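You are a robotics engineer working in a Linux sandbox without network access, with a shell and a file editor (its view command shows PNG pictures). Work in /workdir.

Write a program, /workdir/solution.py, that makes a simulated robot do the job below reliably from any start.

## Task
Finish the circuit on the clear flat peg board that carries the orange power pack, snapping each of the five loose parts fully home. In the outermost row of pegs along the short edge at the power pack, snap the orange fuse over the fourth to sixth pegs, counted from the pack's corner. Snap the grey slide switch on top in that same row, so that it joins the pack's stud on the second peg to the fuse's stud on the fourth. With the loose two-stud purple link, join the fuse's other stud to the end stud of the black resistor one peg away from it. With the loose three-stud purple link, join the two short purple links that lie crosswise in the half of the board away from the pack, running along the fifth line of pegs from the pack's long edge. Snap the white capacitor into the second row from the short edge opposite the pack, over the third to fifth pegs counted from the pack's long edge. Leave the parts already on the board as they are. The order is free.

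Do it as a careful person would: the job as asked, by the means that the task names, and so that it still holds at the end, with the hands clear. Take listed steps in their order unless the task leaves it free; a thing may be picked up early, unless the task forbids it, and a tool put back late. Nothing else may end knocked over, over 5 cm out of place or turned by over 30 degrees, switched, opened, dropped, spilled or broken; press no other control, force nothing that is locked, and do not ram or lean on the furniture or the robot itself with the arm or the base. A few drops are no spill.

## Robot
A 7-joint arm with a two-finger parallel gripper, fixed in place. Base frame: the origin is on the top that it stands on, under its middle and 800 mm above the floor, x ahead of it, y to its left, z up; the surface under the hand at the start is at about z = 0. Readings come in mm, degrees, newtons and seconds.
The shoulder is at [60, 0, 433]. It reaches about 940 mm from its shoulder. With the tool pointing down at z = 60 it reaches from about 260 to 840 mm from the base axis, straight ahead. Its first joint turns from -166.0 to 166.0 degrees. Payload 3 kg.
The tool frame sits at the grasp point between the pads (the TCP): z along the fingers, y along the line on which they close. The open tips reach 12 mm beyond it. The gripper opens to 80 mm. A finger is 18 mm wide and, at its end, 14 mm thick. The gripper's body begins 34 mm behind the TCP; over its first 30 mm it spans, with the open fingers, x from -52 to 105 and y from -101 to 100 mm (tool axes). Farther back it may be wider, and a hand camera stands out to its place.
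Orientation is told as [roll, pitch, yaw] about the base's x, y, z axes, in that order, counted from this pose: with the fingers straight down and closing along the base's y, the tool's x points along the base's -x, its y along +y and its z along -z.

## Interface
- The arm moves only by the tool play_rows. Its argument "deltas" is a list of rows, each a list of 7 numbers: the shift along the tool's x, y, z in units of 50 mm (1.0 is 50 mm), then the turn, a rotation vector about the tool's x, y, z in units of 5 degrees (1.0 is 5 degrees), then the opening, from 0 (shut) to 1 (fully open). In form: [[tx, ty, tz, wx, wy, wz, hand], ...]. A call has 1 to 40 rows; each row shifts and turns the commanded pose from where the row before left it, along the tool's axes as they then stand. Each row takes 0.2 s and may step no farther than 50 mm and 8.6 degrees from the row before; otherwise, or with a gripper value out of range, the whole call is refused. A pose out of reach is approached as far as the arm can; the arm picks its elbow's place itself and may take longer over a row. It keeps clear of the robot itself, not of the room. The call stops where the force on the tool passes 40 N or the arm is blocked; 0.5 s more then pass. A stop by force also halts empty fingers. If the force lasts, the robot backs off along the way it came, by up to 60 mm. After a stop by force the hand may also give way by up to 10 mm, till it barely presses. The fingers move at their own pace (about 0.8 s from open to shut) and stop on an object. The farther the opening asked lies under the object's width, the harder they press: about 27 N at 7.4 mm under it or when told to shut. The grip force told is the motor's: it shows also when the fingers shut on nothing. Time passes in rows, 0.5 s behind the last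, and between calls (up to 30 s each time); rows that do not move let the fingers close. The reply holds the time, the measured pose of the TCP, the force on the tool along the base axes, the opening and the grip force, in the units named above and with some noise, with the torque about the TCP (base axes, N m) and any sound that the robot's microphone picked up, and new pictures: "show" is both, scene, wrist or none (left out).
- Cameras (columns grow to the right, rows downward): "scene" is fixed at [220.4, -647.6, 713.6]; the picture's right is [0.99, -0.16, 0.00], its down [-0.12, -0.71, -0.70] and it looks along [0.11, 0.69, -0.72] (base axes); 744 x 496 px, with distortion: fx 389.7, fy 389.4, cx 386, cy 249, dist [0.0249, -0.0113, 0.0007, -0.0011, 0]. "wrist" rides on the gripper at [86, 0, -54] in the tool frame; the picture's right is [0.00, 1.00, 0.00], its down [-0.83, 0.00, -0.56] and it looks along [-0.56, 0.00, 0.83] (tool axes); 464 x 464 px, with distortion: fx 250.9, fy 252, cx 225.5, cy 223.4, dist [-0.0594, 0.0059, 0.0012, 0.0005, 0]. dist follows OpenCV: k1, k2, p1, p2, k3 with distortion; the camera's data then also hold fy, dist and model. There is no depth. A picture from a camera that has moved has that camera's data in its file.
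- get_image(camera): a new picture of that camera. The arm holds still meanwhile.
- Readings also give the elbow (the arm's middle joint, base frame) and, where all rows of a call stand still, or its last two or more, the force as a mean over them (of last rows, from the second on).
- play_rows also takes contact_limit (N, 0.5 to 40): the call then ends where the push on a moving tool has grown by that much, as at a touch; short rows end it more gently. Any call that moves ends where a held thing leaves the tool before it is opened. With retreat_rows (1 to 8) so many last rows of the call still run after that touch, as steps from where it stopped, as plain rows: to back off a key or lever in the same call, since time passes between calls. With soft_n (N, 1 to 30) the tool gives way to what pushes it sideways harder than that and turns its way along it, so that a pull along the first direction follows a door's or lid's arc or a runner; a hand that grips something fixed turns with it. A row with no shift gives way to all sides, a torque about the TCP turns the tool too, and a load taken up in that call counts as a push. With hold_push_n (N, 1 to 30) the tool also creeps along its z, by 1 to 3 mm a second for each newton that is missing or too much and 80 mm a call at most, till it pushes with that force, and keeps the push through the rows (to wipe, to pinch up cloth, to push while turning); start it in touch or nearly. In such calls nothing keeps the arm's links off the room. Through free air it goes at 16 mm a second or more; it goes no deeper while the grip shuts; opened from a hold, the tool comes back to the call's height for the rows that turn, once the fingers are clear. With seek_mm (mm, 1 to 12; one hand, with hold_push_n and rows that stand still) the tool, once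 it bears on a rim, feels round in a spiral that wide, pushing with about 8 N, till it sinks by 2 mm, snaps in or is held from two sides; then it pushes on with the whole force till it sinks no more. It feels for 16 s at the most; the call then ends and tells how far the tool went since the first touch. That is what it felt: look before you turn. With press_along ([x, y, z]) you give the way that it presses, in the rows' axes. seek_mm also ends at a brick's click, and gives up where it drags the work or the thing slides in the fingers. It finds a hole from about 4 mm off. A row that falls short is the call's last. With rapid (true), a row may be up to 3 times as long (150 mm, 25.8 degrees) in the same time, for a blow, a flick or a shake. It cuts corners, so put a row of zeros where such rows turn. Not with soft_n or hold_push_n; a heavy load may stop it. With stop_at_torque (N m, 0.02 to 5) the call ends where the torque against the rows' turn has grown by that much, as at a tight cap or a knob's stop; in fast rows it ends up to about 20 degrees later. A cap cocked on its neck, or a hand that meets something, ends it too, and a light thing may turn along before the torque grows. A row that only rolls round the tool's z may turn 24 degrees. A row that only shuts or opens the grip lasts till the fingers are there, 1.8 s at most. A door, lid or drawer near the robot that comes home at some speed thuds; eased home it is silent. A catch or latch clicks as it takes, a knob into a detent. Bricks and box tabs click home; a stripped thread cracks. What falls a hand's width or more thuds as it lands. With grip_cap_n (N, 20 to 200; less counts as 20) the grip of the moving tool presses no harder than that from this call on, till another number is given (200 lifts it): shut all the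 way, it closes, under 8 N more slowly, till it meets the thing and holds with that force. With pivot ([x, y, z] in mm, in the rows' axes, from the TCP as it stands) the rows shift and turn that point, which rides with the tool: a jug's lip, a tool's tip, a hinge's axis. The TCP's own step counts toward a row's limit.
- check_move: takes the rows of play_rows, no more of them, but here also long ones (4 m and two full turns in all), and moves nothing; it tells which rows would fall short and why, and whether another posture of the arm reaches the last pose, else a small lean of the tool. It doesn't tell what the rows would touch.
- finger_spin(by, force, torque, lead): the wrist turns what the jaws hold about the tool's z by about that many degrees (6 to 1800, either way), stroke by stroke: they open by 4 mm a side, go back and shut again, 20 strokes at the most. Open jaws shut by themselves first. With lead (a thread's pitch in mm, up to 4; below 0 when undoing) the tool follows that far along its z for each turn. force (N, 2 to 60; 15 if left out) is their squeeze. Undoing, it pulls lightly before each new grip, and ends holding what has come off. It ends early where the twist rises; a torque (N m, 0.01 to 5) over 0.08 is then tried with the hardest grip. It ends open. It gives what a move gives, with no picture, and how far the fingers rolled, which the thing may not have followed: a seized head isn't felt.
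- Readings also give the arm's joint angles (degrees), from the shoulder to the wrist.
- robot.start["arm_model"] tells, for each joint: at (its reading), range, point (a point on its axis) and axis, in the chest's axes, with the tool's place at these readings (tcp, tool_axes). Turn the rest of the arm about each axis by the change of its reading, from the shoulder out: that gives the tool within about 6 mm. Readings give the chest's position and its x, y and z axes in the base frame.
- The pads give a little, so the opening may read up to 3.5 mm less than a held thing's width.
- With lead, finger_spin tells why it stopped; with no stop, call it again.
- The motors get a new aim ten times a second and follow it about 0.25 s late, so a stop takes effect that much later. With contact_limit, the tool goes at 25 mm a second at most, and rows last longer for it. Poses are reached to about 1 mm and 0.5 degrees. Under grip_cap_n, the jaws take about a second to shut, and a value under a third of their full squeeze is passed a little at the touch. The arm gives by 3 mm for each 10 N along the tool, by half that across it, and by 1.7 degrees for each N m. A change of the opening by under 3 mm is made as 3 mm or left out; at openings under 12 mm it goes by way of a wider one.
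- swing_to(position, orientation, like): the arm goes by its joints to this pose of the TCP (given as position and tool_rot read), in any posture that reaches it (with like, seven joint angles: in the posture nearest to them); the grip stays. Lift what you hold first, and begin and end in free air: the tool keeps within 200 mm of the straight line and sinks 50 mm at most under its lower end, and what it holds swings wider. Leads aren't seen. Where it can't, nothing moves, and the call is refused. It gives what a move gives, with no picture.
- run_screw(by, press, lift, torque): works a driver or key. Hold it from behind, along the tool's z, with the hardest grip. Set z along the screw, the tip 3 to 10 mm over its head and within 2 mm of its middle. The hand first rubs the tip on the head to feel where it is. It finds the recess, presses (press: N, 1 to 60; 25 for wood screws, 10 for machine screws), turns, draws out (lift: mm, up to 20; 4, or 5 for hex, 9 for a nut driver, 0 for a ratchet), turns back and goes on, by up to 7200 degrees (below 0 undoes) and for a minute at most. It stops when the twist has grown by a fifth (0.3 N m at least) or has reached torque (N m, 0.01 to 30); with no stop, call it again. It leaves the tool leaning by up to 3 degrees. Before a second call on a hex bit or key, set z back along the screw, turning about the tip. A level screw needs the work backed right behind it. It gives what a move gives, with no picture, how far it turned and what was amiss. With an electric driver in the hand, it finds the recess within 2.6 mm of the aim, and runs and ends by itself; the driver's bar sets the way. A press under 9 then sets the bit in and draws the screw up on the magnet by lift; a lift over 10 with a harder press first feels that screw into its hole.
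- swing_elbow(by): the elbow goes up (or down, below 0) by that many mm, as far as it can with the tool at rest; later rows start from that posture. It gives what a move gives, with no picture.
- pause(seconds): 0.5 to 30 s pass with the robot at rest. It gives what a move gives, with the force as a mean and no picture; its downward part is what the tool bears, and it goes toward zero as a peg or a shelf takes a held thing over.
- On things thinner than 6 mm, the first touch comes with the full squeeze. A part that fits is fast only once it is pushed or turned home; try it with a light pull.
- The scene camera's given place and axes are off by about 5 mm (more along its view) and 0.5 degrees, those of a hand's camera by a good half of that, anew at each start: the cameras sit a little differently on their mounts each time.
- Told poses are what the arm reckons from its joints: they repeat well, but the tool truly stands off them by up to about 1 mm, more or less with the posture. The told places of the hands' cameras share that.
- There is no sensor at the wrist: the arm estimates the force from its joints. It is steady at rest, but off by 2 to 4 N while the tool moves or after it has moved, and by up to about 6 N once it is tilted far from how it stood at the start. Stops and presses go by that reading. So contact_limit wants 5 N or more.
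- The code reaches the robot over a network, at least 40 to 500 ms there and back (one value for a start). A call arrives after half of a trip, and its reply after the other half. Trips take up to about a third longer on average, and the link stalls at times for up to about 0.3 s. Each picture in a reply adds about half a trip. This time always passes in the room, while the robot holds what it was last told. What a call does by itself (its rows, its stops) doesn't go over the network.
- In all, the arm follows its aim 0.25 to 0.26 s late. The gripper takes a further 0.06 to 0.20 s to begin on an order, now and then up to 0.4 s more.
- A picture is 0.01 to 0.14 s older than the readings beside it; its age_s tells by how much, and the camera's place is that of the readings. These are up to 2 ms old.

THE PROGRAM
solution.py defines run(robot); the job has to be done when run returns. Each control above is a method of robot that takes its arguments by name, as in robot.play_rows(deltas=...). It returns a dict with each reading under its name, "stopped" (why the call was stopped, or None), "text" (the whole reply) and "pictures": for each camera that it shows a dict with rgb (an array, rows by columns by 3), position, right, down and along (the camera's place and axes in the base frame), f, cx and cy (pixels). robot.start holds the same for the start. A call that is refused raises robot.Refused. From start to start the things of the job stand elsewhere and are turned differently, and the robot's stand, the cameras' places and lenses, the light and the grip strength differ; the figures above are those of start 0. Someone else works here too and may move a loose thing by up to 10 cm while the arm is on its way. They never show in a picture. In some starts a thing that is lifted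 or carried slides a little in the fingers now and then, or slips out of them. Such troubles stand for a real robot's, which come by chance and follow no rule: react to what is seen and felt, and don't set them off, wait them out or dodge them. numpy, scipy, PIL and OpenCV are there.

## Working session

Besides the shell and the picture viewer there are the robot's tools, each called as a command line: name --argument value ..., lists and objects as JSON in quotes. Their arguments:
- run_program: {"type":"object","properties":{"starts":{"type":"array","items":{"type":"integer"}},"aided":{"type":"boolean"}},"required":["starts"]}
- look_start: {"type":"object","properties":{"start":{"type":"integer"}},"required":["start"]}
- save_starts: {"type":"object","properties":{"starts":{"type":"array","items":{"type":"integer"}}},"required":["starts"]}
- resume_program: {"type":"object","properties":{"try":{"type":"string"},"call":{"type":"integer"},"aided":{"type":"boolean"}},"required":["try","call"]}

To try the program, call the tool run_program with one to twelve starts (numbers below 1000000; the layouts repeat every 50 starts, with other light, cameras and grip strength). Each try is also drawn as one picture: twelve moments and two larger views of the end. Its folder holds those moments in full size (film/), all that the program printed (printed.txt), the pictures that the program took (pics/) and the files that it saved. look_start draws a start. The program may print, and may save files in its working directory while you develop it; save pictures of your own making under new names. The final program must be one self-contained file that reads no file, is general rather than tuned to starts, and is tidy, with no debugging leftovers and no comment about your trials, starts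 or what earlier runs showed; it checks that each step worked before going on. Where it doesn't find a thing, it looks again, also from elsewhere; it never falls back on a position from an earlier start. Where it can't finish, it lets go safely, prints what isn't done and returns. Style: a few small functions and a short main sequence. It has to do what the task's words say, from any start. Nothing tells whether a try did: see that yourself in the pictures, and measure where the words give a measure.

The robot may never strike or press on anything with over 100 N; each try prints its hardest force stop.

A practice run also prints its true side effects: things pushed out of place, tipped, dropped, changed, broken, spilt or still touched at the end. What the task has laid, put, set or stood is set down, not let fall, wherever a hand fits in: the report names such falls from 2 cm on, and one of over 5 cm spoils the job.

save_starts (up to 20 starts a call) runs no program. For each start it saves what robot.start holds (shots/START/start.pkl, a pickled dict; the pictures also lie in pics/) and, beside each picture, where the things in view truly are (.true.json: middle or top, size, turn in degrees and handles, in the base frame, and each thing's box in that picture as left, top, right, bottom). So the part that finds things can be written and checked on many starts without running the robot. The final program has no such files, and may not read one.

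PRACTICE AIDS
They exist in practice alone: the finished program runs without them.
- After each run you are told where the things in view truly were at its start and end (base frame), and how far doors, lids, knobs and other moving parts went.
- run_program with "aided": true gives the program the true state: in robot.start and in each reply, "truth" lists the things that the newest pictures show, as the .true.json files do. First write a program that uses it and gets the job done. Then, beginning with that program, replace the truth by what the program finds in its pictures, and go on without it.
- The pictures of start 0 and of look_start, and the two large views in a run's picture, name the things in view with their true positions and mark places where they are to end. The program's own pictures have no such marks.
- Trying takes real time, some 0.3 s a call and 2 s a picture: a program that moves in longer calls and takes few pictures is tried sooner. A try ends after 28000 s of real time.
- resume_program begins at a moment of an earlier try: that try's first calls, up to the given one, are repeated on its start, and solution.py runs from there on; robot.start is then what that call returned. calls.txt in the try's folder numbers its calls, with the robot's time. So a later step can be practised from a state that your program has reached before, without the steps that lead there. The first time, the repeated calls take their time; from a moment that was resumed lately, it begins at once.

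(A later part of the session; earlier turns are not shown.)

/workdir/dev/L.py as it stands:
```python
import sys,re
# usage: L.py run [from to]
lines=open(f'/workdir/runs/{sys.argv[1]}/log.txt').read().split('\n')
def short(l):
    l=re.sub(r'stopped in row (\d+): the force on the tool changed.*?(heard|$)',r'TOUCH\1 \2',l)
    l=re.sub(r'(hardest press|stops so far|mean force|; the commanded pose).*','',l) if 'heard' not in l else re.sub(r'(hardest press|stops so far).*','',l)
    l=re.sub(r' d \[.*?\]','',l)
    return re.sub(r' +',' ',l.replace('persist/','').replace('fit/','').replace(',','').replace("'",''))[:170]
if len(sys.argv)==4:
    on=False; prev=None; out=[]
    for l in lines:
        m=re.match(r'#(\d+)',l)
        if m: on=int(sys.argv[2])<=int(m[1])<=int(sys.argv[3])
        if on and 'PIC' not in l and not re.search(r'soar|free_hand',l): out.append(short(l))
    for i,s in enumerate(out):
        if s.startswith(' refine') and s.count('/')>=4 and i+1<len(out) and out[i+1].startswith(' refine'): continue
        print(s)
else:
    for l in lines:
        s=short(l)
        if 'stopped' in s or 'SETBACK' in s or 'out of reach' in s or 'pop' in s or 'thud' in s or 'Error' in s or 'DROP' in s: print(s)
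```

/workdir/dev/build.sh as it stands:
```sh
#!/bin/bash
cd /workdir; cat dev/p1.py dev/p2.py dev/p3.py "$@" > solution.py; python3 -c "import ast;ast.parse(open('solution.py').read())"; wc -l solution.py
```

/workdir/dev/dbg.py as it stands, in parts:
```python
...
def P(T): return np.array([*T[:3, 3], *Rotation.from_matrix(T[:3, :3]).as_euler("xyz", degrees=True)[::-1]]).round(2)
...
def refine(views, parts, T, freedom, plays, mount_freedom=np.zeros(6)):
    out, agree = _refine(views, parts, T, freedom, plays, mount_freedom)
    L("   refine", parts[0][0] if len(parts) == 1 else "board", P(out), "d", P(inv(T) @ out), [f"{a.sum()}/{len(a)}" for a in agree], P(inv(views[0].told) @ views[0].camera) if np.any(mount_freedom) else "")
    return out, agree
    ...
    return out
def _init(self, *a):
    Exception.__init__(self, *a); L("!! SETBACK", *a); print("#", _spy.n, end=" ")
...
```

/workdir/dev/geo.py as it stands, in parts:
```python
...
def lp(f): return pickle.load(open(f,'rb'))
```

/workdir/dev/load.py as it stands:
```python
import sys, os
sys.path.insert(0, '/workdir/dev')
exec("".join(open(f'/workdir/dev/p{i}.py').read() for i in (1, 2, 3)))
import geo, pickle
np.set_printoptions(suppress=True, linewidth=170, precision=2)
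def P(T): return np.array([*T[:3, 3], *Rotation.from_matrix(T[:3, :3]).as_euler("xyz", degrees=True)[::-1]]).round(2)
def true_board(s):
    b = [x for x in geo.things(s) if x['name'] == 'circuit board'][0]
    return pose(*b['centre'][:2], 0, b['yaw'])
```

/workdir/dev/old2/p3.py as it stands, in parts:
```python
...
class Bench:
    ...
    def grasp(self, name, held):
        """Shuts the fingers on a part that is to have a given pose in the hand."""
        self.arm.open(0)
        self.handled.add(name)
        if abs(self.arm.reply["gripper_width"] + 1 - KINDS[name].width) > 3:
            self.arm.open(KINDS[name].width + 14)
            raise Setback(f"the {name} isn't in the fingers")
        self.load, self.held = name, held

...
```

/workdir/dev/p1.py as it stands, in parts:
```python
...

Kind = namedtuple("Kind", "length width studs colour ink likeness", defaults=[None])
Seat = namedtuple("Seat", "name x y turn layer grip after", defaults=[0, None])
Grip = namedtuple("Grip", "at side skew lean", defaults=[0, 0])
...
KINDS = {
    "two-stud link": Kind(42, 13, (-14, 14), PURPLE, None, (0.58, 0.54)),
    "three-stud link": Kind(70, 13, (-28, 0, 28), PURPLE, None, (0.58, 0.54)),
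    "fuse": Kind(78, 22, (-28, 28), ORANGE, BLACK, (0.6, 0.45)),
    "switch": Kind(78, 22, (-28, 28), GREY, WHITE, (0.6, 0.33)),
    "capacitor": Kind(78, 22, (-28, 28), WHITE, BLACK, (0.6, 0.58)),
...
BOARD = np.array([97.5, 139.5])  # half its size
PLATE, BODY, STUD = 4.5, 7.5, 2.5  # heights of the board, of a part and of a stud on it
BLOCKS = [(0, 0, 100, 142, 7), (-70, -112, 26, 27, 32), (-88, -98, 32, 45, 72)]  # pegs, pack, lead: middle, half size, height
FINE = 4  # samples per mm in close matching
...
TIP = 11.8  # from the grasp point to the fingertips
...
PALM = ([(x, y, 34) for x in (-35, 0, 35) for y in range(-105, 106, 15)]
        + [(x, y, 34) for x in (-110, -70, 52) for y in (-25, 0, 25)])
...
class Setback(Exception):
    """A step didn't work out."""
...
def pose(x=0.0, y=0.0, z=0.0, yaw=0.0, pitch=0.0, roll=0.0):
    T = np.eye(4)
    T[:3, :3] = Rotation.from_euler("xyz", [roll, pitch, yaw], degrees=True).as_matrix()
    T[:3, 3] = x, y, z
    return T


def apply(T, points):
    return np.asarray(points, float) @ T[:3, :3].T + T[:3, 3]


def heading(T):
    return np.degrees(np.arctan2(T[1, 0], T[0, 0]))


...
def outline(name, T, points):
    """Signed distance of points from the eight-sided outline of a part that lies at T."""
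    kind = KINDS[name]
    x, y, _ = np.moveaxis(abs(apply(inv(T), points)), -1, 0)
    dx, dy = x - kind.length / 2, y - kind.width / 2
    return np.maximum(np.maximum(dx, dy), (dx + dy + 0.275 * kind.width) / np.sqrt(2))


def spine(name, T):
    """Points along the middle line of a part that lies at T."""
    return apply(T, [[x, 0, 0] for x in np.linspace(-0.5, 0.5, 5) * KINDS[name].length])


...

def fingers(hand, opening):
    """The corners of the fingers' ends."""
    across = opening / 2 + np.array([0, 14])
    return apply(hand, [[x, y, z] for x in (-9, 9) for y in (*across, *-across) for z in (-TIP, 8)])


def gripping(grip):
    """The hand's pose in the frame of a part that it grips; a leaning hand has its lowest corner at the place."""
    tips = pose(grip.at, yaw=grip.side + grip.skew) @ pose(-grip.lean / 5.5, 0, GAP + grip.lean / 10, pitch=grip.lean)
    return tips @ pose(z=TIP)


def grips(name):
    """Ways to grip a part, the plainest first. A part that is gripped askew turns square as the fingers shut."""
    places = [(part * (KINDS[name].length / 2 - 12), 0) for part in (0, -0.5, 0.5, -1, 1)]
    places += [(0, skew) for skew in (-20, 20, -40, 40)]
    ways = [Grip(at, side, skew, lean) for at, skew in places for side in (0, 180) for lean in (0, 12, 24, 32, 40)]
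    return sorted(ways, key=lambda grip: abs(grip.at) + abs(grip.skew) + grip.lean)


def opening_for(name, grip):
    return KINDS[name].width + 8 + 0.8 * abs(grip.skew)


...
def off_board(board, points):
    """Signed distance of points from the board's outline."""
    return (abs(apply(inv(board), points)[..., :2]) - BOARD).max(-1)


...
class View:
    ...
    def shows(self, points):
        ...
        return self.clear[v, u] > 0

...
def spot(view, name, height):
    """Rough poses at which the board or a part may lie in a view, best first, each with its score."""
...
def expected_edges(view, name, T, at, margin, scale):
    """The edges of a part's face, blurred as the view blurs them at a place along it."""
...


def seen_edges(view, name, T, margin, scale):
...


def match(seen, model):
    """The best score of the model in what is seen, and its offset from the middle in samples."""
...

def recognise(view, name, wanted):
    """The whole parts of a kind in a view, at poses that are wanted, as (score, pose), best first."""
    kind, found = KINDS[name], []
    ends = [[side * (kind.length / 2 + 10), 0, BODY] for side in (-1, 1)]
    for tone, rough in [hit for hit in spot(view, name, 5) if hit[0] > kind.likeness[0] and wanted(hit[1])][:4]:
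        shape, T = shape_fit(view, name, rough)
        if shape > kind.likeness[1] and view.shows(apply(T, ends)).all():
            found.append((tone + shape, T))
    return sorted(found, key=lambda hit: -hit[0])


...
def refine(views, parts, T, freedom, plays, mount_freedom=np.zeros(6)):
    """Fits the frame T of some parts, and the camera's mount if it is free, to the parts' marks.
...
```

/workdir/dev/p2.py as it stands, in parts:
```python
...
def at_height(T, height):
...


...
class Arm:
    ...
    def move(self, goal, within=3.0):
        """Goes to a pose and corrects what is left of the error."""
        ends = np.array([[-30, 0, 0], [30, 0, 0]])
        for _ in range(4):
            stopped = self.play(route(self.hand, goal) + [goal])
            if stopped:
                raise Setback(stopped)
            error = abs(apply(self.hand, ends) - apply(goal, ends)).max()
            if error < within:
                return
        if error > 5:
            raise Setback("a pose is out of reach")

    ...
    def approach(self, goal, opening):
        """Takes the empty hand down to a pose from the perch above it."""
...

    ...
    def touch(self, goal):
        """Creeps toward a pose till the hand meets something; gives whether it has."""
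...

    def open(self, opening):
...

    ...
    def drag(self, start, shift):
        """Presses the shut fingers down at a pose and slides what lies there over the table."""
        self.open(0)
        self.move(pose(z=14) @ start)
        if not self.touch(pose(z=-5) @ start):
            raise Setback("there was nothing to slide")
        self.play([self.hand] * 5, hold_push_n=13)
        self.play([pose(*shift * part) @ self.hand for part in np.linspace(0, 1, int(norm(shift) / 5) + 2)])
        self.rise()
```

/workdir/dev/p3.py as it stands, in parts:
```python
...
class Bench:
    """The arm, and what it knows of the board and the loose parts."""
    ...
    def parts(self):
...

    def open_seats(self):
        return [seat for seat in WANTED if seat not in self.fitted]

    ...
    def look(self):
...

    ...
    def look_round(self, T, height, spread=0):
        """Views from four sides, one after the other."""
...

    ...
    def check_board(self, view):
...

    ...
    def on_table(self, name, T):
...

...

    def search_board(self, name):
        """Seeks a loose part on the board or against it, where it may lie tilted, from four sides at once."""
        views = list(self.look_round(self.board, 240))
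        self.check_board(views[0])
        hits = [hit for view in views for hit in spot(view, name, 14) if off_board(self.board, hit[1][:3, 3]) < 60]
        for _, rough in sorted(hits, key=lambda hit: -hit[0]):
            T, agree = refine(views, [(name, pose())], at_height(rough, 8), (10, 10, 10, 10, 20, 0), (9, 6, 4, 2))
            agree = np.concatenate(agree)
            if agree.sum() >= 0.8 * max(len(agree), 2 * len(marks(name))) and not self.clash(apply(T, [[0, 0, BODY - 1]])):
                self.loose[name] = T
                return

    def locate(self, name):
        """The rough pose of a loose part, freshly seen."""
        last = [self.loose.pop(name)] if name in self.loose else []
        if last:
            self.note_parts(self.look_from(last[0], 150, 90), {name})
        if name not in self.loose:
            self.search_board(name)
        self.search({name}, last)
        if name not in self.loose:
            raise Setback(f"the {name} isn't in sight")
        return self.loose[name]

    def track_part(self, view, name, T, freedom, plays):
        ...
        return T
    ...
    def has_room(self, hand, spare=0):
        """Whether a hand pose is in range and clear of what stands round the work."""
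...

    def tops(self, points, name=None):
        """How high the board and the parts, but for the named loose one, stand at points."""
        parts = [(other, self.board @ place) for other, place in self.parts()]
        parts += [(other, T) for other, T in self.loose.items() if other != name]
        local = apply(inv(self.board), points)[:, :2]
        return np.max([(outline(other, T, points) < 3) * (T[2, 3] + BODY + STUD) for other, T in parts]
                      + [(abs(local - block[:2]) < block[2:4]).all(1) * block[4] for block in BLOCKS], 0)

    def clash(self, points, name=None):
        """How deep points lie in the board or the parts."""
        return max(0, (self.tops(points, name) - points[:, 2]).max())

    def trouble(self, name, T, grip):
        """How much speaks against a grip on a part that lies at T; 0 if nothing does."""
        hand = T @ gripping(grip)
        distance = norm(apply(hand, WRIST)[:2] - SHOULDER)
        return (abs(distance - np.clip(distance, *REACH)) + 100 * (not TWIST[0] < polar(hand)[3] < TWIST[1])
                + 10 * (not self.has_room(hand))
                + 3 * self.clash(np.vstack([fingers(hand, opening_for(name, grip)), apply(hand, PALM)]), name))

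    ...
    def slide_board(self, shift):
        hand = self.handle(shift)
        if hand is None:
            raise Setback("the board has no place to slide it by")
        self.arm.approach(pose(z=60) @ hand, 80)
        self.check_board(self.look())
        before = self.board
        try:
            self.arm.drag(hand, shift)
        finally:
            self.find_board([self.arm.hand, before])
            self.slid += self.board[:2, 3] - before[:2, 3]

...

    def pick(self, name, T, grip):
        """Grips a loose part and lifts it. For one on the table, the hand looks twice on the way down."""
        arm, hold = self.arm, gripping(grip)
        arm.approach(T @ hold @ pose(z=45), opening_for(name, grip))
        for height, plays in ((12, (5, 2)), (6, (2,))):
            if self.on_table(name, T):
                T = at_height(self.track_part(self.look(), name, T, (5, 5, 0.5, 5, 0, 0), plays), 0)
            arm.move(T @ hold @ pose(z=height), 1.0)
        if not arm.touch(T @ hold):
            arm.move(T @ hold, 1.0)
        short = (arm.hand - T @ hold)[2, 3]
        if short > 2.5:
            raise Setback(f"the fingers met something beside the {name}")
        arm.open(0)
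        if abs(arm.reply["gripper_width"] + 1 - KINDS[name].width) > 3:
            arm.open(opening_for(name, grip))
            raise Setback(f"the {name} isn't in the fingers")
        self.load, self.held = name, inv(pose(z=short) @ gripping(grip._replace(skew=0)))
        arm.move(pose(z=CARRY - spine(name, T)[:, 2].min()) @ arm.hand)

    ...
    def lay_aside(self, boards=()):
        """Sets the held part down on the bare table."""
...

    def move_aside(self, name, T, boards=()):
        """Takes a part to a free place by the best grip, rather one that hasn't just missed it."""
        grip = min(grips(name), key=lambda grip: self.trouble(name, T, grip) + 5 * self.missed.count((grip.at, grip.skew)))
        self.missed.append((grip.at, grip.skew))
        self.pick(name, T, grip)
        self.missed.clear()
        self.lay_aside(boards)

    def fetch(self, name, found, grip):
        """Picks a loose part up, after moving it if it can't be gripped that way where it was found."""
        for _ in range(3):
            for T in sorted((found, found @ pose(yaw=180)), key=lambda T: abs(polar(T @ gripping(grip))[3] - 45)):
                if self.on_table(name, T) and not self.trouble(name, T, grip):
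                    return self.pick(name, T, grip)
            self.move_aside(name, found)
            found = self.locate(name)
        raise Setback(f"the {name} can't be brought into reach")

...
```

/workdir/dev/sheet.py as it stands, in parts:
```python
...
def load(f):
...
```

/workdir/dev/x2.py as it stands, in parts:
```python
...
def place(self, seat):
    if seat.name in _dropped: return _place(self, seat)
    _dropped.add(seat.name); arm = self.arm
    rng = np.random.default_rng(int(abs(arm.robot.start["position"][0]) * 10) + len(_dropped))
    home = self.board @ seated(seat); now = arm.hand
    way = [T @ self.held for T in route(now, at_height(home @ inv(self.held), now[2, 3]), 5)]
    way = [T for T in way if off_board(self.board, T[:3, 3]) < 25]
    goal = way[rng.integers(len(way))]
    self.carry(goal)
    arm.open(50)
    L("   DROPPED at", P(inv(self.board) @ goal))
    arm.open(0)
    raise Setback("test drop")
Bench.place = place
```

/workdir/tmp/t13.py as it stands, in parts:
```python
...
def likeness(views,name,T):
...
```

View /workdir/tmp/a.png

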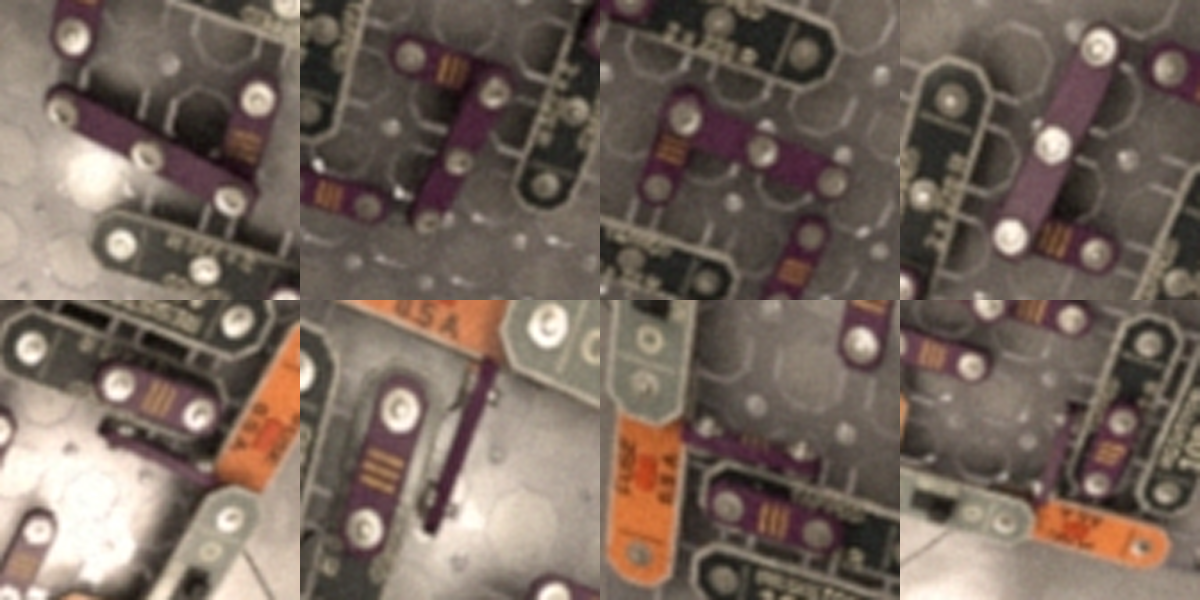

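```bash
cd /workdir && python3 - <<'EOF'
p1=open('dev/p1.py').read(); p2=open('dev/p2.py').read(); p3=open('dev/p3.py').read()
def rep(s,a,b):
    assert s.count(a)==1,(s.count(a),a)
    return s.replace(a,b)
p1=rep(p1,'''PLATE, BODY, STUD = 4.5, 7.5, 2.5  # heights of the board, of a part and of a stud on it
BLOCKS = [(0, 0, 100, 142, 7), (-70, -112, 26, 27, 32), (-88, -98, 32, 45, 72)]  # pegs, pack, lead: middle, half size, height''',
'''PLATE, BODY, STUD = 4.5, 7.5, 2.5  # heights of a part's foot on the board, of the part and of a stud or peg
BLOCKS = [(0, 0, 100, 142, 2.5), (-70, -112, 26, 27, 32), (-88, -98, 32, 45, 72)]  # board, pack, lead: middle, half size, height''')
a=p1.index("def fingers("); b=p1.index("def gripping(")
p1=p1[:a]+'''def relief(name, T, points):
    """How high a part that lies at T stands at points or close beside them."""
    x, y, _ = apply(inv(T), points).T
    on_stud = np.any([np.hypot(x - at, y) < 5 for at in KINDS[name].studs], 0)
    return (outline(name, T, points) < 2.5) * (T[2, 3] + BODY + STUD * on_stud)


def fingers(hand, opening):
    """Points all over the fingers' ends."""
    across = opening / 2 + np.linspace(0, 14, 4)
    return apply(hand, [[x, y, z] for x in np.linspace(-9, 9, 5) for y in (*across, *-across) for z in (-TIP, -2, 8)])


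'''+p1[b:]
a=p1.index("def grips("); b=p1.index("def opening_for(")
p1=p1[:a]+'''def grips(name):
    """Ways to grip a part. One that is gripped askew turns square as the fingers shut."""
    steps = int(KINDS[name].length / 6) - 2
    places = [(3 * step, 0) for step in range(-steps, steps + 1)] + [(0, skew) for skew in (-40, -20, 20, 40)]
    return [Grip(at, side, skew, lean) for at, skew in places for side in (0, 180) for lean in (0, 12, 24, 32, 40)]


'''+p1[b:]
p1=rep(p1,'''def recognise(view, name, wanted):''','''def likeness(views, name, T):
    """How well a part's edges match, on average, in the views that show it."""
    shown = [view for view in views if view.shows(spine(name, T)).all()]
    scores = [match(seen_edges(view, name, T, 6, 2), expected_edges(view, name, T, 0, 3, 2))[0] for view in shown]
    return sum(scores) / max(len(scores), 2)


def recognise(view, name, wanted):''')
p1=rep(p1,'Kind = namedtuple("Kind", "length width studs colour ink likeness", defaults=[None])','Kind = namedtuple("Kind", "length width studs colour ink least", defaults=[None])')
p1=p1.replace("kind.likeness","kind.least")

p2=rep(p2,'''        """Presses the shut fingers down at a pose and slides what lies there over the table."""
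        self.open(0)
''','''        """Presses the fingers down at a pose and slides what lies there over the table."""
''')
p3=rep(p3,'''        before = self.board
        try:''','''        self.arm.open(0)
        before = self.board
        try:''')
a=p3.index("    def search_board("); b=p3.index("    def locate(")
p3=p3[:a]+'''    def is_known(self, name, T):
        """Whether what looks like the named part at T is rather a like part that is known to lie there."""
        return any(KINDS[other].width == KINDS[name].width and outline(other, place, T[:3, 3]) < 0
                   and abs(T[:3, 0] @ place[:3, 1]) < 0.3 for other, place in self.known_parts())

    def search_board(self, name):
        """Seeks a loose part on the board or against it, where it may lie tilted, from four sides at once."""
        views = list(self.look_round(self.board, 240))
        self.check_board(views[0])
        fits = [refine(views, [(name, pose())], at_height(T, 8), (10, 10, 10, 10, 20, 0), (9, 6, 4, 2))[0]
                for view in views for _, T in spot(view, name, 14)
                if off_board(self.board, T[:3, 3]) < 60 and not self.is_known(name, T)]
        for T in sorted(fits, key=lambda T: likeness(views, name, T)):
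            if likeness(views, name, T) > 0.46 and not self.is_known(name, T):
                self.loose[name] = T

'''+p3[b:]
p3=rep(p3,'''    def open_seats(self):''','''    def known_parts(self, but=None):
        """The fitted and the loose parts with their poses on the table."""
        return ([(name, self.board @ place) for name, place in self.parts()]
                + [(name, T) for name, T in self.loose.items() if name != but])

    def open_seats(self):''')
a=p3.index("    def tops("); b=p3.index("    def trouble(")
p3=p3[:a]+'''    def clash(self, points, name=None):
        """How deep points lie in the board or in the parts, but for the named loose one."""
        local = apply(inv(self.board), points)[:, :2]
        tops = [(abs(local - block[:2]) < block[2:4]).all(1) * block[4] for block in BLOCKS]
        tops += [(tops[0] > 0) * (norm((local + (14, 0)) % 28 - 14, axis=1) < 4) * (PLATE + STUD)]
        tops += [relief(other, T, points) for other, T in self.known_parts(name)]
        return max(0, (np.max(tops, 0) - points[:, 2]).max())

'''+p3[b:]
a=p3.index("    def pick("); b=p3.index("        arm.open(0)\n        if abs(arm.reply")
p3=p3[:a]+'''    def pick(self, name, T, grip):
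        """Grips a loose part and lifts it. The hand looks twice on the way down, or else feels its way."""
        arm, hold = self.arm, gripping(grip)
        arm.approach(T @ hold @ pose(z=45), opening_for(name, grip))
        if self.on_table(name, T) and not self.clash(fingers(T @ hold, arm.opening), name):
            for height, plays in ((12, (5, 2)), (6, (2,))):
                T = at_height(self.track_part(self.look(), name, T, (5, 5, 0.5, 5, 0, 0), plays), 0)
                arm.move(T @ hold @ pose(z=height), 1.0)
        else:
            arm.move(T @ hold @ pose(z=24), 1.0)
        arm.touch(pose(z=-0.6) @ T @ hold)
        short = (arm.hand - T @ hold)[2, 3]
        if short > 2.5 + 0.5 * len(self.missed):
            raise Setback(f"the fingers met something beside the {name}")
'''+p3[b:]
a=p3.index("    def move_aside("); b=p3.index("    def fetch(")
p3=p3[:a]+'''    def draw_clear(self, name, T):
        """Slides a part that lies against the board away from it, with a finger on either side of its middle."""
        local = apply(inv(self.board), T[:3, 3])[:2]
        axis = np.argmax(abs(local) - BOARD)
        hands = [pose(*T[:2, 3], T[2, 3] + BODY + TIP, heading(T) + side) for side in (-90, 90)]
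        hand = max(hands, key=lambda hand: self.has_room(hand) - self.clash(apply(hand, PALM)))
        self.arm.approach(pose(z=40) @ hand, 22)
        self.arm.drag(hand, 40 * np.sign(local[axis]) * self.board[:2, axis])

    def move_aside(self, name, T, boards=()):
        """Takes a part to a free place by the plainest good grip, rather one unlike those that have just missed it."""
        grip = min(grips(name), key=lambda grip: (
            self.trouble(name, T, grip) + 0.02 * (abs(grip.at) + grip.lean) + 0.1 * abs(grip.skew)
            + 5 * sum(abs(grip.at - other.at) + abs(grip.skew - other.skew) < 8 for other in self.missed)))
        if off_board(self.board, T[:3, 3]) > 0 and self.clash(fingers(T @ gripping(grip), opening_for(name, grip)), name) > 1:
            return self.draw_clear(name, T)
        self.missed.append(grip)
        self.pick(name, T, grip)
        self.missed.clear()
        self.lay_aside(boards)

'''+p3[b:]
p3=rep(p3,"        for _ in range(3):\n            for T in sorted((found","        for _ in range(4):\n            for T in sorted((found")
open('dev/p1.py','w').write(p1); open('dev/p2.py','w').write(p2); open('dev/p3.py','w').write(p3)
d=open('dev/dbg.py').read()
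d=d.replace('''    L("   refine", parts''','''    if len(views) == 1 or len(parts) > 1: L("   refine", parts''')
d=d.replace('''def _init(self''','''_search_board = Bench.search_board
def search_board(self, name):
    _search_board(self, name)
    L("   ON BOARD", name, P(self.loose[name]) if name in self.loose else None, "rel", P(inv(self.board) @ self.loose[name]) if name in self.loose else None)
Bench.search_board = search_board
_pick = Bench.pick
def pick(self, name, T, grip):
    L("   PICK", name, tuple(grip), "trouble", round(self.trouble(name, T, grip), 1))
    _pick(self, name, T, grip)
Bench.pick = pick
def _init(self''')
open('dev/dbg.py','w').write(d)
L=open('dev/L.py').read()
L=L.replace("or 'DROP' in s","or 'DROP' in s or 'ON BOARD' in s or ('PICK' in s and 'trouble 0' not in s)")
open('dev/L.py','w').write(L)
x=open('dev/x2.py').read()
x+='''
_locate = Bench.locate
_lost = set()
def locate(self, name):
    if name in _lost: raise SystemExit
    try: return _locate(self, name)
    except Setback as e:
        if "in sight" in str(e): _lost.add(name)
        raise
Bench.locate = locate
_persist = Bench.persist
def persist(self, step, *args):
    try: return _persist(self, step, *args)
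    except SystemExit: return False
Bench.persist = persist
Bench.search = (lambda f: lambda self, names, first=(): f(self, names, first))(Bench.search)
'''
open('dev/x2.py','w').write(x)
EOF
grep -n "tops" dev/p3.py; dev/build.sh dev/x2.py dev/dbg.py; timeout 500 python3 tmp/t4.py 2>&1 | tail -8
```

```text
162:        tops = [(abs(local - block[:2]) < block[2:4]).all(1) * block[4] for block in BLOCKS]
163:        tops += [(tops[0] > 0) * (norm((local + (14, 0)) % 28 - 14, axis=1) < 4) * (PLATE + STUD)]
164:        tops += [relief(other, T, points) for other, T in self.known_parts(name)]
165:        return max(0, (np.max(tops, 0) - points[:, 2]).max())
1105 solution.py
    for s in range(20): print(s,sim(stands[s],true_board(s)),flush=True)
                                ~~~^^^^^^^^^^^^^^^^^^^^^^^^^
  File "/workdir/tmp/t4.py", line 31, in sim
    f=Fake(W,B); t=time.time()
  File "/workdir/tmp/t4.py", line 7, in __init__
    s.W=W; s.arm=type('A',(),{'latched':0})(); s.board=board; s.slid=np.zeros(2); s.fitted=list(FITTED); s.tries=Counter(); s.notes=[]
                                                                                                                 ^^^^^^^
NameError: name 'Counter' is not defined
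```

run_program --starts '[13,16,9,10]' --aided true

```text
start 13: the program ran to its end; ended at 973 s after 489 calls; force stops 1, the hardest at 42 N; side effects: capacitor tipped; link f tipped; link h tipped; picture: runs/032_start13/film.png
truly, at the start (base frame, mm): circuit board middle [479.0, 560.0, 4.0], turned 33.0 degrees; lead middle [457.0, 417.0, 43.0]; upper medium link middle [350.0, 320.0, 5.0], turned 0.0 degrees; jack plug middle [453.0, 452.0, 35.0], turned 33.0 degrees; power pack middle [474.0, 440.0, 16.0], turned 33.0 degrees; short link middle [481.0, 478.0, 10.0], turned 33.0 degrees; short link middle [230.0, 320.0, 5.0], turned 0.0 degrees; short link middle [548.0, 504.0, 17.0], turned 33.0 degrees; lower medium link middle [478.0, 510.0, 10.0], turned 33.0 degrees; short link middle [470.0, 521.0, 17.0], turned 33.0 degrees; tapped resistor middle [540.0, 516.0, 10.0], turned 33.0 degrees; resistor module middle [564.0, 531.0, 10.0], turned 33.0 degrees; tapped resistor middle [448.0, 557.0, 10.0], turned 33.0 degrees; short link middle [541.0, 567.0, 17.0], turned 33.0 degrees; short link middle [483.0, 579.0, 10.0], turned 33.0 degrees; fan middle [378.0, -185.0, 51.0], turned to -0.0 degrees (shut 0.0, open 360.0)
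truly, at the end (base frame, mm): circuit board middle [481.0, 564.0, 4.0], turned 33.0 degrees; upper medium link middle [334.0, 517.0, 5.0], turned -155.0 degrees; jack plug middle [455.0, 456.0, 35.0], turned 33.0 degrees; tapped resistor middle [450.0, 560.0, 10.0], turned 33.0 degrees; short link middle [473.0, 525.0, 17.0], turned 33.0 degrees; lead middle [460.0, 419.0, 42.0]; lower medium link middle [480.0, 513.0, 10.0], turned 33.0 degrees; power pack middle [476.0, 443.0, 16.0], turned 33.0 degrees; short link middle [484.0, 482.0, 10.0], turned 33.0 degrees; capacitor module middle [338.0, 679.0, 6.0], turned 22.0 degrees; short link middle [486.0, 583.0, 10.0], turned 33.0 degrees; short link middle [479.0, 645.0, 10.0], turned 33.0 degrees; slide switch module middle [526.0, 443.0, 17.0], turned -147.0 degrees; tapped resistor middle [521.0, 606.0, 10.0], turned 33.0 degrees; short link middle [542.0, 490.0, 12.0], turned -59.0 degrees; tapped resistor middle [543.0, 520.0, 10.0], turned 33.0 degrees
truly, parts that move: fan turns from 0 (shut) to 360 (open) degrees: -0 at the start, -0 to -0 on the way, -0 at the end; main switch slides from 0 (shut) to 6 (open) mm: 0 at the start, 0 to 0 on the way, 0 at the end
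# 38 Setback: test drop
# 82 Setback: the fuse isn't where it was expected
# 144 Setback: stopped in row 3: the force on the tool passed its limit at 42 N (the readings are from after the stop); the commanded pose is now the measured one
# 209 Setback: test drop
# 218 Setback: the capacitor isn't where it was expected
# 227 Setback: the capacitor isn't where it was expected
# 236 Setback: the capacitor isn't where it was expected
# 245 Setback: the capacitor isn't where it was expected
# 254 Setback: the capacitor isn't where it was expected
# 263 Setback: the capacitor isn't where it was expected
# 272 Setback: the capacitor isn't where it was expected
# 292 Setback: test drop
# 377 Setback: the two-stud link isn't in sight
# 396 Setback: test drop
# 431 Setback: the three-stud link isn't where it was expected
# 440 Setback: the three-stud link isn't where it was expected
# 449 Setback: the three-stud link isn't where it was expected
# 458 Setback: the three-stud link isn't where it was expected
# 467 Setback: the three-stud link isn't where it was expected
# 476 Setback: the three-stud link isn't where it was expected
# 485 Setback: the three-stud link isn't where it was expected
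Snapped home: the fuse.
Snapped home: the switch.
Not done: the capacitor isn't snapped home.
Not done: the two-stud link isn't snapped home.
Not done: the three-stud link isn't snapped home.

start 16: the program ran to its end; ended at 968 s after 493 calls; force stops 0; side effects: none; picture: runs/032_start16/film.png
truly, at the start (base frame, mm): circuit board middle [619.0, 203.0, 4.0], turned -164.0 degrees; tapped resistor middle [569.0, 174.0, 10.0], turned -164.0 degrees; short link middle [598.0, 124.0, 10.0], turned -164.0 degrees; short link middle [558.0, 214.0, 17.0], turned -164.0 degrees; short link middle [609.0, 186.0, 10.0], turned -164.0 degrees; resistor module middle [546.0, 255.0, 10.0], turned -164.0 degrees; tapped resistor middle [650.0, 197.0, 10.0], turned -164.0 degrees; tapped resistor middle [573.0, 263.0, 10.0], turned -164.0 degrees; short link middle [569.0, 276.0, 17.0], turned -164.0 degrees; short link middle [638.0, 237.0, 17.0], turned -164.0 degrees; lower medium link middle [634.0, 251.0, 10.0], turned -164.0 degrees; short link middle [640.0, 282.0, 10.0], turned -164.0 degrees; red led module middle [815.0, 182.0, 150.0], turned -90.0 degrees; jack plug middle [675.0, 299.0, 35.0], turned -164.0 degrees; short link middle [803.0, 210.0, 110.0], turned -90.0 degrees; power pack middle [659.0, 317.0, 16.0], turned -164.0 degrees
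truly, at the end (base frame, mm): circuit board middle [621.0, 204.0, 4.0], turned -165.0 degrees; upper medium link middle [605.0, 156.0, 17.0], turned -164.0 degrees; short link middle [611.0, 187.0, 10.0], turned -165.0 degrees; short link middle [599.0, 125.0, 10.0], turned -165.0 degrees; tapped resistor middle [571.0, 176.0, 10.0], turned -165.0 degrees; short link middle [560.0, 216.0, 17.0], turned -165.0 degrees; tapped resistor middle [652.0, 198.0, 10.0], turned -165.0 degrees; capacitor module middle [647.0, 110.0, 10.0], turned -164.0 degrees; short link middle [641.0, 238.0, 17.0], turned -165.0 degrees; lower medium link middle [637.0, 252.0, 10.0], turned -165.0 degrees; tapped resistor middle [575.0, 264.0, 10.0], turned -165.0 degrees; resistor module middle [548.0, 257.0, 10.0], turned -165.0 degrees; short link middle [572.0, 278.0, 17.0], turned -165.0 degrees; short link middle [643.0, 283.0, 10.0], turned -165.0 degrees; jack plug middle [678.0, 300.0, 35.0], turned -165.0 degrees; short link middle [537.0, 297.0, 17.0], turned -165.0 degrees
truly, parts that move: main switch slides from 0 (shut) to 6 (open) mm: 0 at the start, 0 to 0 on the way, 0 at the end
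# 54 Setback: test drop
# 135 Setback: test drop
# 234 Setback: test drop
# 348 Setback: test drop
# 431 Setback: test drop
Snapped home: the fuse.
Snapped home: the switch.
Snapped home: the capacitor.
Snapped home: the two-stud link.
Snapped home: the three-stud link.

start 9: the program ran to its end; ended at 871 s after 460 calls; force stops 0; side effects: link f tipped; link h tipped; picture: runs/032_start9/film.png
truly, at the start (base frame, mm): circuit board middle [474.0, -287.0, 4.0], turned -51.0 degrees; fuse module middle [480.0, 170.0, 5.0], turned -90.0 degrees; capacitor module middle [560.0, 170.0, 6.0], turned -90.0 degrees; main switch middle [400.0, 173.0, 12.0], slid to 0.0 (shut 0.0, open 6.0); slide switch module middle [400.0, 170.0, 5.0], turned -90.0 degrees; short link middle [803.0, -12.0, 110.0], turned -90.0 degrees; short link middle [270.0, 70.0, 5.0], turned -90.0 degrees; short link middle [803.0, -40.0, 110.0], turned -90.0 degrees; medium link middle [781.0, 72.0, 43.0], turned -90.0 degrees; red led module middle [815.0, -68.0, 150.0], turned -90.0 degrees; upper medium link middle [270.0, -50.0, 5.0], turned -90.0 degrees; tapped resistor middle [467.0, -257.0, 10.0], turned -51.0 degrees; short link middle [555.0, -276.0, 10.0], turned -51.0 degrees; short link middle [435.0, -283.0, 17.0], turned -51.0 degrees; jack plug middle [363.0, -273.0, 35.0], turned -51.0 degrees; short link middle [494.0, -289.0, 10.0], turned -51.0 degrees
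truly, at the end (base frame, mm): circuit board middle [474.0, -286.0, 4.0], turned -52.0 degrees; red led module middle [815.0, -68.0, 150.0], turned -90.0 degrees; short link middle [555.0, -276.0, 10.0], turned -52.0 degrees; capacitor module middle [551.0, -226.0, 10.0], turned -52.0 degrees; short link middle [803.0, -40.0, 110.0], turned -90.0 degrees; tapped resistor middle [520.0, -322.0, 10.0], turned -52.0 degrees; upper medium link middle [506.0, -235.0, 19.0], turned 156.0 degrees; short link middle [494.0, -289.0, 10.0], turned -52.0 degrees; short link middle [487.0, -347.0, 17.0], turned -52.0 degrees; short link middle [803.0, -12.0, 110.0], turned -90.0 degrees; short link middle [478.0, -271.0, 11.0], turned 13.0 degrees; tapped resistor middle [468.0, -256.0, 10.0], turned -52.0 degrees; resistor module middle [454.0, -373.0, 10.0], turned -52.0 degrees; short link middle [435.0, -282.0, 17.0], turned -52.0 degrees; tapped resistor middle [436.0, -351.0, 10.0], turned -52.0 degrees; short link middle [425.0, -360.0, 17.0], turned -52.0 degrees
truly, parts that move: main switch slides from 0 (shut) to 6 (open) mm: 0 at the start, 0 to 0 on the way, 0 at the end
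# 52 Setback: test drop
# 134 Setback: test drop
# 226 Setback: test drop
# 315 Setback: test drop
# 368 Setback: the two-stud link isn't in sight
# 404 Setback: test drop
# 457 Setback: the three-stud link isn't in sight
Snapped home: the fuse.
Snapped home: the switch.
Snapped home: the capacitor.
Not done: the two-stud link isn't snapped home.
Not done: the three-stud link isn't snapped home.

start 10: the program ran to its end; ended at 1322 s after 905 calls; force stops 1, the hardest at 40 N; side effects: link f tipped; picture: runs/032_start10/film.png
truly, at the start (base frame, mm): circuit board middle [235.0, -529.0, 4.0], turned 148.0 degrees; main switch middle [441.0, -125.0, 12.0], slid to 0.0 (shut 0.0, open 6.0); slide switch module middle [438.0, -127.0, 5.0], turned -135.0 degrees; fuse module middle [495.0, -184.0, 5.0], turned -135.0 degrees; short link middle [276.0, -106.0, 5.0], turned -135.0 degrees; capacitor module middle [552.0, -240.0, 6.0], turned -135.0 degrees; upper medium link middle [191.0, -191.0, 5.0], turned -135.0 degrees; lead middle [374.0, -487.0, 43.0]; short link middle [256.0, -443.0, 17.0], turned 148.0 degrees; power pack middle [346.0, -482.0, 16.0], turned 148.0 degrees; jack plug middle [344.0, -506.0, 35.0], turned 148.0 degrees; resistor module middle [224.0, -440.0, 10.0], turned 148.0 degrees; tapped resistor middle [248.0, -455.0, 10.0], turned 148.0 degrees; short link middle [308.0, -492.0, 10.0], turned 148.0 degrees; medium link middle [639.0, -466.0, 43.0], turned -135.0 degrees; lower medium link middle [281.0, -508.0, 10.0], turned 148.0 degrees
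truly, at the end (base frame, mm): circuit board middle [229.0, -532.0, 4.0], turned 149.0 degrees; upper medium link middle [246.0, -308.0, 5.0], turned 81.0 degrees; fuse module middle [325.0, -358.0, 5.0], turned 157.0 degrees; short link middle [247.0, -445.0, 17.0], turned 149.0 degrees; resistor module middle [216.0, -443.0, 10.0], turned 149.0 degrees; tapped resistor middle [240.0, -457.0, 10.0], turned 149.0 degrees; short link middle [195.0, -479.0, 17.0], turned 149.0 degrees; lead middle [365.0, -485.0, 44.0]; short link middle [301.0, -493.0, 10.0], turned 149.0 degrees; jack plug middle [337.0, -506.0, 36.0], turned 159.0 degrees; power pack middle [339.0, -482.0, 16.0], turned 149.0 degrees; lower medium link middle [274.0, -510.0, 10.0], turned 149.0 degrees; short link middle [276.0, -106.0, 5.0], turned -135.0 degrees; short link middle [267.0, -522.0, 17.0], turned 149.0 degrees; tapped resistor middle [173.0, -515.0, 10.0], turned 149.0 degrees; short link middle [210.0, -537.0, 10.0], turned 149.0 degrees
truly, parts that move: main switch slides from 0 (shut) to 6 (open) mm: 0 at the start, 0 to 0 on the way, 0 at the end
# 48 Setback: test drop
# 137 Setback: the fuse can't be brought into reach
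# 218 Setback: the fuse can't be brought into reach
# 299 Setback: the fuse can't be brought into reach
# 379 Setback: the fuse can't be brought into reach
# 459 Setback: the fuse can't be brought into reach
# 539 Setback: the fuse can't be brought into reach
# 619 Setback: the fuse can't be brought into reach
# 648 Setback: stopped in row 3: the force on the tool passed its limit at 40 N (the readings are from after the stop); the commanded pose is now the measured one
# 671 Setback: the board has moved
# 768 Setback: test drop
# 787 Setback: the three-stud link isn't where it was expected
# 806 Setback: the three-stud link isn't where it was expected
# 825 Setback: the three-stud link isn't where it was expected
# 844 Setback: the three-stud link isn't where it was expected
# 863 Setback: the three-stud link isn't where it was expected
# 882 Setback: the three-stud link isn't where it was expected
# 901 Setback: the three-stud link isn't where it was expected
Not done: the fuse isn't snapped home.
Not done: the switch isn't snapped home.
Snapped home: the capacitor.
Not done: the two-stud link isn't snapped home.
Not done: the three-stud link isn't snapped home.
```

```bash
cd /workdir && cat > tmp/tr.py <<'EOF'
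exec(open('/workdir/dev/load.py').read())
import glob
# usage: tr.py run n x y : truth of things near x y at the first picture from n on
run=sys.argv[1]; n=int(sys.argv[2]); c=np.array(list(map(float,sys.argv[3:5])))
for f in sorted(glob.glob(f'runs/{run}/v*.pkl'),key=lambda f:int(f.split('/v')[-1][:-4])):
    k=int(f.split('/v')[-1][:-4])
    if k>=n:
        out=[t for t in geo.lp(f)['truth'] if 'centre' in t and norm(np.array(t['centre'][:2])-c)<25]
        if out: print(k,[(t['name'],t['centre'],t.get('yaw'),t.get('tilt')) for t in out]); break
EOF
for s in 13 9 10; do echo == $s; python3 dev/L.py 032_start$s | uniq | cut -c1-150 | head -32; done; python3 dev/L.py 032_start13 135 146;  python3 dev/L.py 032_start13 208 219; python3 dev/L.py 032_start10 60 105 | grep -v refine | head -40
```

```text
== 13
 DROPPED at [-41.58 -18.09 29.62 -8.67 -0.05 -0.05]
!! SETBACK test drop
 ON BOARD fuse [453.55 521.64 14.37 24.15 -17.79 -0. ] rel [-41.63 -18.52 14.37 -8.52 -17.79 -0. ]
!! SETBACK the fuse isnt where it was expected
#144 place/carry/travel/move t303.9 [453.1 469.4 69.5] [1.0 0.7 -153.0] F [2.1 -2.3 4.3] w 21.3 30.3 stopped in row 3: the force on the tool passed it
!! SETBACK stopped in row 3: the force on the tool passed its limit at 42 N (the readings are from after the stop)
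 DROPPED at [-63.21 143.5 29.7 -7.88 0.07 0. ]
!! SETBACK test drop
!! SETBACK the capacitor isnt where it was expected
 DROPPED at [ 13.92 -95.47 29.8 105.1 0.03 -0.01]
!! SETBACK test drop
 ON BOARD two-stud link None rel None
!! SETBACK the two-stud link isnt in sight
 DROPPED at [24.2 38.78 29.6 89.51 0.01 -0. ]
!! SETBACK test drop
 ON BOARD three-stud link [463.32 597.67 10.87 115.19 9.63 0. ] rel [ 2.93 38.46 10.87 82.51 9.63 0. ]
!! SETBACK the three-stud link isnt where it was expected
== 9
 DROPPED at [ 22.73 -82.9 29.8 -2.75 0. -0.01]
!! SETBACK test drop
 ON BOARD fuse [ 424.16 -357.76 16.47 125.57 0.75 0. ] rel [ 23.49 -83.54 16.47 176.66 0.75 0. ]
 DROPPED at [ -28.87 -121.11 30.4 -0.32 -0. -0. ]
!! SETBACK test drop
 ON BOARD switch [ 365.87 -341.36 12.02 135.12 -0.02 0. ] rel [ -23.42 -119.35 12.02 -173.28 -0.02 0. ]
 ON BOARD capacitor None rel None
 DROPPED at [-28.53 144.69 29.8 -5.17 -0.03 -0.01]
!! SETBACK test drop
 DROPPED at [-10.87 10.58 29.2 119.62 -0.02 0.02]
!! SETBACK test drop
 ON BOARD two-stud link None rel None
!! SETBACK the two-stud link isnt in sight
 DROPPED at [-13.36 56.15 29.6 83.92 0.02 0. ]
!! SETBACK test drop
 ON BOARD three-stud link None rel None
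!! SETBACK the three-stud link isnt in sight
== 10
 DROPPED at [ 10.32 -157.94 30. 9.05 0. 0. ]
!! SETBACK test drop
 ON BOARD fuse [ 307.32 -389.08 0.62 156.82 0.35 0. ] rel [ 11.93 -157.16 0.62 8.94 0.35 -0. ]
!! SETBACK the fuse cant be brought into reach
 ON BOARD capacitor None rel None
#648 place/carry/travel/move t904.0 [362.0 -515.5 50.8] [0.0 0.1 -4.0] F [-0.1 0.0 -0.6] w 21.9 23.0 stopped in row 3: the force on the tool passed it
!! SETBACK stopped in row 3: the force on the tool passed its limit at 40 N (the readings are from after the stop)
!! SETBACK the board has moved
 ON BOARD capacitor None rel None
 ON BOARD three-stud link None rel None
 DROPPED at [ 80.43 -141.95 29.8 17.26 0.07 -0.14]
!! SETBACK test drop
 ON BOARD three-stud link None rel None
!! SETBACK the three-stud link isnt where it was expected
 ON BOARD three-stud link None rel None
!! SETBACK the three-stud link isnt where it was expected
 ON BOARD three-stud link None rel None
!! SETBACK the three-stud link isnt where it was expected
 ON BOARD three-stud link None rel None
!! SETBACK the three-stud link isnt where it was expected
 ON BOARD three-stud link None rel None
!! SETBACK the three-stud link isnt where it was expected
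 ON BOARD three-stud link None rel None
!! SETBACK the three-stud link isnt where it was expected
 ON BOARD three-stud link None rel None
!! SETBACK the three-stud link isnt where it was expected
 refine switch [129.92 450.14 0.02 0.05 0. 0. ] [4/4] 
#136 fetch/pick/pick/move t288.5 [130.4 450.1 26.6] [0.1 -0.1 -180.0] F [-0.4 -0.9 -3.1] w 30.0 0.1 
 refine switch [130.23 449.96 0.07 0.1 0. 0. ] [4/4] 
#138 fetch/pick/pick/move t290.6 [130.1 450.3 20.1] [0.0 -0.1 -180.0] F [0.0 -0.6 -2.4] w 30.0 0.0 
#139 fetch/pick/pick/touch t293.0 [130.3 450.2 14.5] [0.0 -0.1 -179.5] F [-0.5 -1.7 -2.0] w 30.0 0.0 
#140 fetch/pick/pick/open t295.2 [130.2 450.1 14.5] [-0.3 0.3 -179.5] F [-0.3 -1.4 -2.7] w 21.3 29.8 
#141 fetch/pick/pick/move t296.6 [130.1 449.9 44.2] [0.1 0.3 -179.5] F [-0.5 -0.6 -1.3] w 21.3 30.2 
#142 carry/travel/rise/move t298.3 [130.0 450.5 86.2] [0.1 0.4 -179.5] F [2.4 -1.3 -3.2] w 21.3 30.0 
#143 place/carry/travel/move t301.8 [450.5 462.8 85.7] [-0.3 0.0 -153.4] F [-1.5 -0.3 -0.2] w 21.3 30.0 
#144 place/carry/travel/move t303.9 [453.1 469.4 69.5] [1.0 0.7 -153.0] F [2.1 -2.3 4.3] w 21.3 30.3 stopped in row 3: the force on the tool passed its limit at 42 N (the
!! SETBACK stopped in row 3: the force on the tool passed its limit at 42 N (the readings are from after the stop)
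#146 carry/travel/rise/move t307.6 [453.1 467.9 85.3] [0.8 0.6 -153.0] F [2.4 0.3 -3.1] w 21.3 29.6 
#208 place/open t416.3 [350.4 650.9 44.6] [0.4 0.0 -155.1] F [1.6 -1.1 -1.8] w 50.2 0.1 
 DROPPED at [-63.21 143.5 29.7 -7.88 0.07 0. ]
#209 place/open t418.9 [350.4 650.9 44.6] [0.4 0.0 -155.1] F [1.6 -1.1 -1.8] w 0.0 22.1 
!! SETBACK test drop
 seen capacitor [(1.44 [338.0 678.0 0.0 23.0])]
#216 pick/approach/travel/move t432.6 [338.1 678.8 95.1] [-0.1 0.0 22.9] F [-0.1 -1.0 -2.2] w 30.0 0.0 
#217 pick/approach/travel/move t434.3 [338.1 678.1 59.4] [-0.1 0.0 22.9] F [1.2 -2.1 -1.8] w 30.0 0.1 
 refine capacitor [ 340.02 679.82 0.01 -157.95 0. 0. ] [1/4] 
!! SETBACK the capacitor isnt where it was expected
 ON BOARD fuse [ 307.32 -389.08 0.62 156.82 0.35 0. ] rel [ 11.93 -157.16 0.62 8.94 0.35 -0. ]
#63 pick/approach/travel/move t128.2 [307.2 -388.9 95.1] [0.0 -0.2 -23.1] F [-0.1 -0.3 -0.1] w 29.9 0.0 
#64 pick/approach/travel/move t129.2 [306.9 -389.2 60.4] [-0.1 -0.5 -23.1] F [0.0 0.3 1.1] w 29.9 0.1 
#66 move_aside/pick/pick/move t130.3 [307.1 -388.2 26.7] [0.0 -0.4 -23.6] F [0.6 -0.2 0.0] w 29.9 0.0 
#68 move_aside/pick/pick/move t131.4 [307.1 -388.1 20.7] [0.0 -0.4 -23.1] F [0.9 -1.7 0.0] w 29.9 0.0 
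#69 move_aside/pick/pick/touch t133.6 [307.6 -388.8 16.4] [-0.1 -0.4 -23.2] F [-0.5 -0.9 0.0] w 29.9 0.1 TOUCH7 
#70 move_aside/pick/pick/open t135.6 [307.6 -388.8 16.4] [-0.1 -0.4 -23.1] F [-0.4 -1.2 -0.8] w 21.4 23.3 
#71 move_aside/pick/pick/move t136.6 [307.5 -389.0 46.9] [-0.1 -0.4 -23.2] F [0.3 -1.2 -1.1] w 21.4 23.0 
#72 lay_aside/carry/travel/move t137.9 [327.7 -358.7 46.2] [0.0 0.1 -23.2] F [-0.4 -1.8 -1.2] w 21.4 23.3 
#73 fetch/move_aside/lay_aside/move t138.8 [328.2 -359.1 28.1] [0.0 0.1 -23.2] F [-0.6 0.1 -0.2] w 21.4 22.9 
#74 fetch/move_aside/lay_aside/touch t142.7 [327.2 -359.5 16.4] [0.0 -0.1 -23.2] F [0.2 1.0 -0.1] w 21.4 22.8 TOUCH16 
#75 move_aside/lay_aside/release/open t144.6 [327.2 -359.5 16.4] [0.0 -0.1 -23.2] F [0.7 1.1 -1.0] w 26.4 0.1 
#76 move_aside/lay_aside/release/move t145.6 [327.2 -359.3 41.2] [0.0 -0.2 -23.2] F [-0.3 0.4 -1.6] w 26.4 0.1 
 seen fuse [(1.54 [326.0 -360.0 0.0 157.0])]
#82 pick/approach/travel/move t153.4 [326.7 -360.6 94.7] [-0.3 -0.1 -22.7] F [0.1 0.5 0.9] w 30.4 0.1 
#83 pick/approach/travel/move t154.6 [326.0 -359.3 59.9] [0.3 0.3 -23.1] F [-0.5 0.5 0.5] w 30.4 0.1 
#85 move_aside/pick/pick/move t155.8 [326.7 -359.5 26.0] [-0.4 -0.2 -23.1] F [0.1 -0.9 -1.7] w 30.4 0.0 
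#87 move_aside/pick/pick/move t156.9 [326.8 -359.9 21.1] [0.2 0.2 -23.1] F [0.0 -1.5 0.5] w 30.4 0.0 
#88 move_aside/pick/pick/touch t159.1 [327.2 -359.2 14.2] [0.1 -0.3 -23.1] F [1.0 -2.2 0.3] w 30.4 0.0 
#89 move_aside/pick/pick/open t160.8 [327.1 -359.2 14.2] [0.1 -0.3 -23.1] F [1.0 -2.2 0.3] w 21.4 23.1 
#90 move_aside/pick/pick/move t161.8 [327.4 -358.5 43.8] [0.1 -0.3 -23.1] F [-0.1 -1.3 -1.4] w 21.4 22.6 
#91 lay_aside/carry/travel/move t162.8 [327.8 -358.6 44.6] [0.2 0.2 -23.1] F [0.1 -1.3 -1.3] w 21.4 22.9 
#92 fetch/move_aside/lay_aside/move t163.8 [327.3 -358.6 25.3] [-0.4 -0.2 -23.6] F [-0.3 0.0 0.8] w 21.4 23.0 
#93 fetch/move_aside/lay_aside/touch t167.7 [327.4 -359.0 14.1] [0.0 0.0 -23.1] F [0.6 0.5 1.0] w 21.4 23.1 TOUCH17 
#94 move_aside/lay_aside/release/open t169.4 [327.0 -358.6 14.1] [0.0 0.0 -23.1] F [0.4 0.9 -0.1] w 26.4 0.1 
#95 move_aside/lay_aside/release/move t170.4 [327.0 -358.7 39.1] [0.0 0.0 -23.1] F [1.5 0.0 -1.5] w 26.4 0.1 
 seen fuse [(1.57 [326.0 -358.0 0.0 157.0])]
#101 pick/approach/travel/move t178.1 [325.6 -358.2 95.2] [-0.3 0.1 -22.6] F [-0.1 0.3 -1.4] w 30.4 0.1 
#102 pick/approach/travel/move t179.2 [326.2 -358.4 59.8] [0.2 0.0 -23.1] F [0.7 0.6 -0.6] w 30.4 0.1 
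#104 move_aside/pick/pick/move t180.4 [326.0 -358.6 26.3] [0.2 0.0 -23.1] F [0.0 0.3 -0.2] w 30.4 0.0 
```

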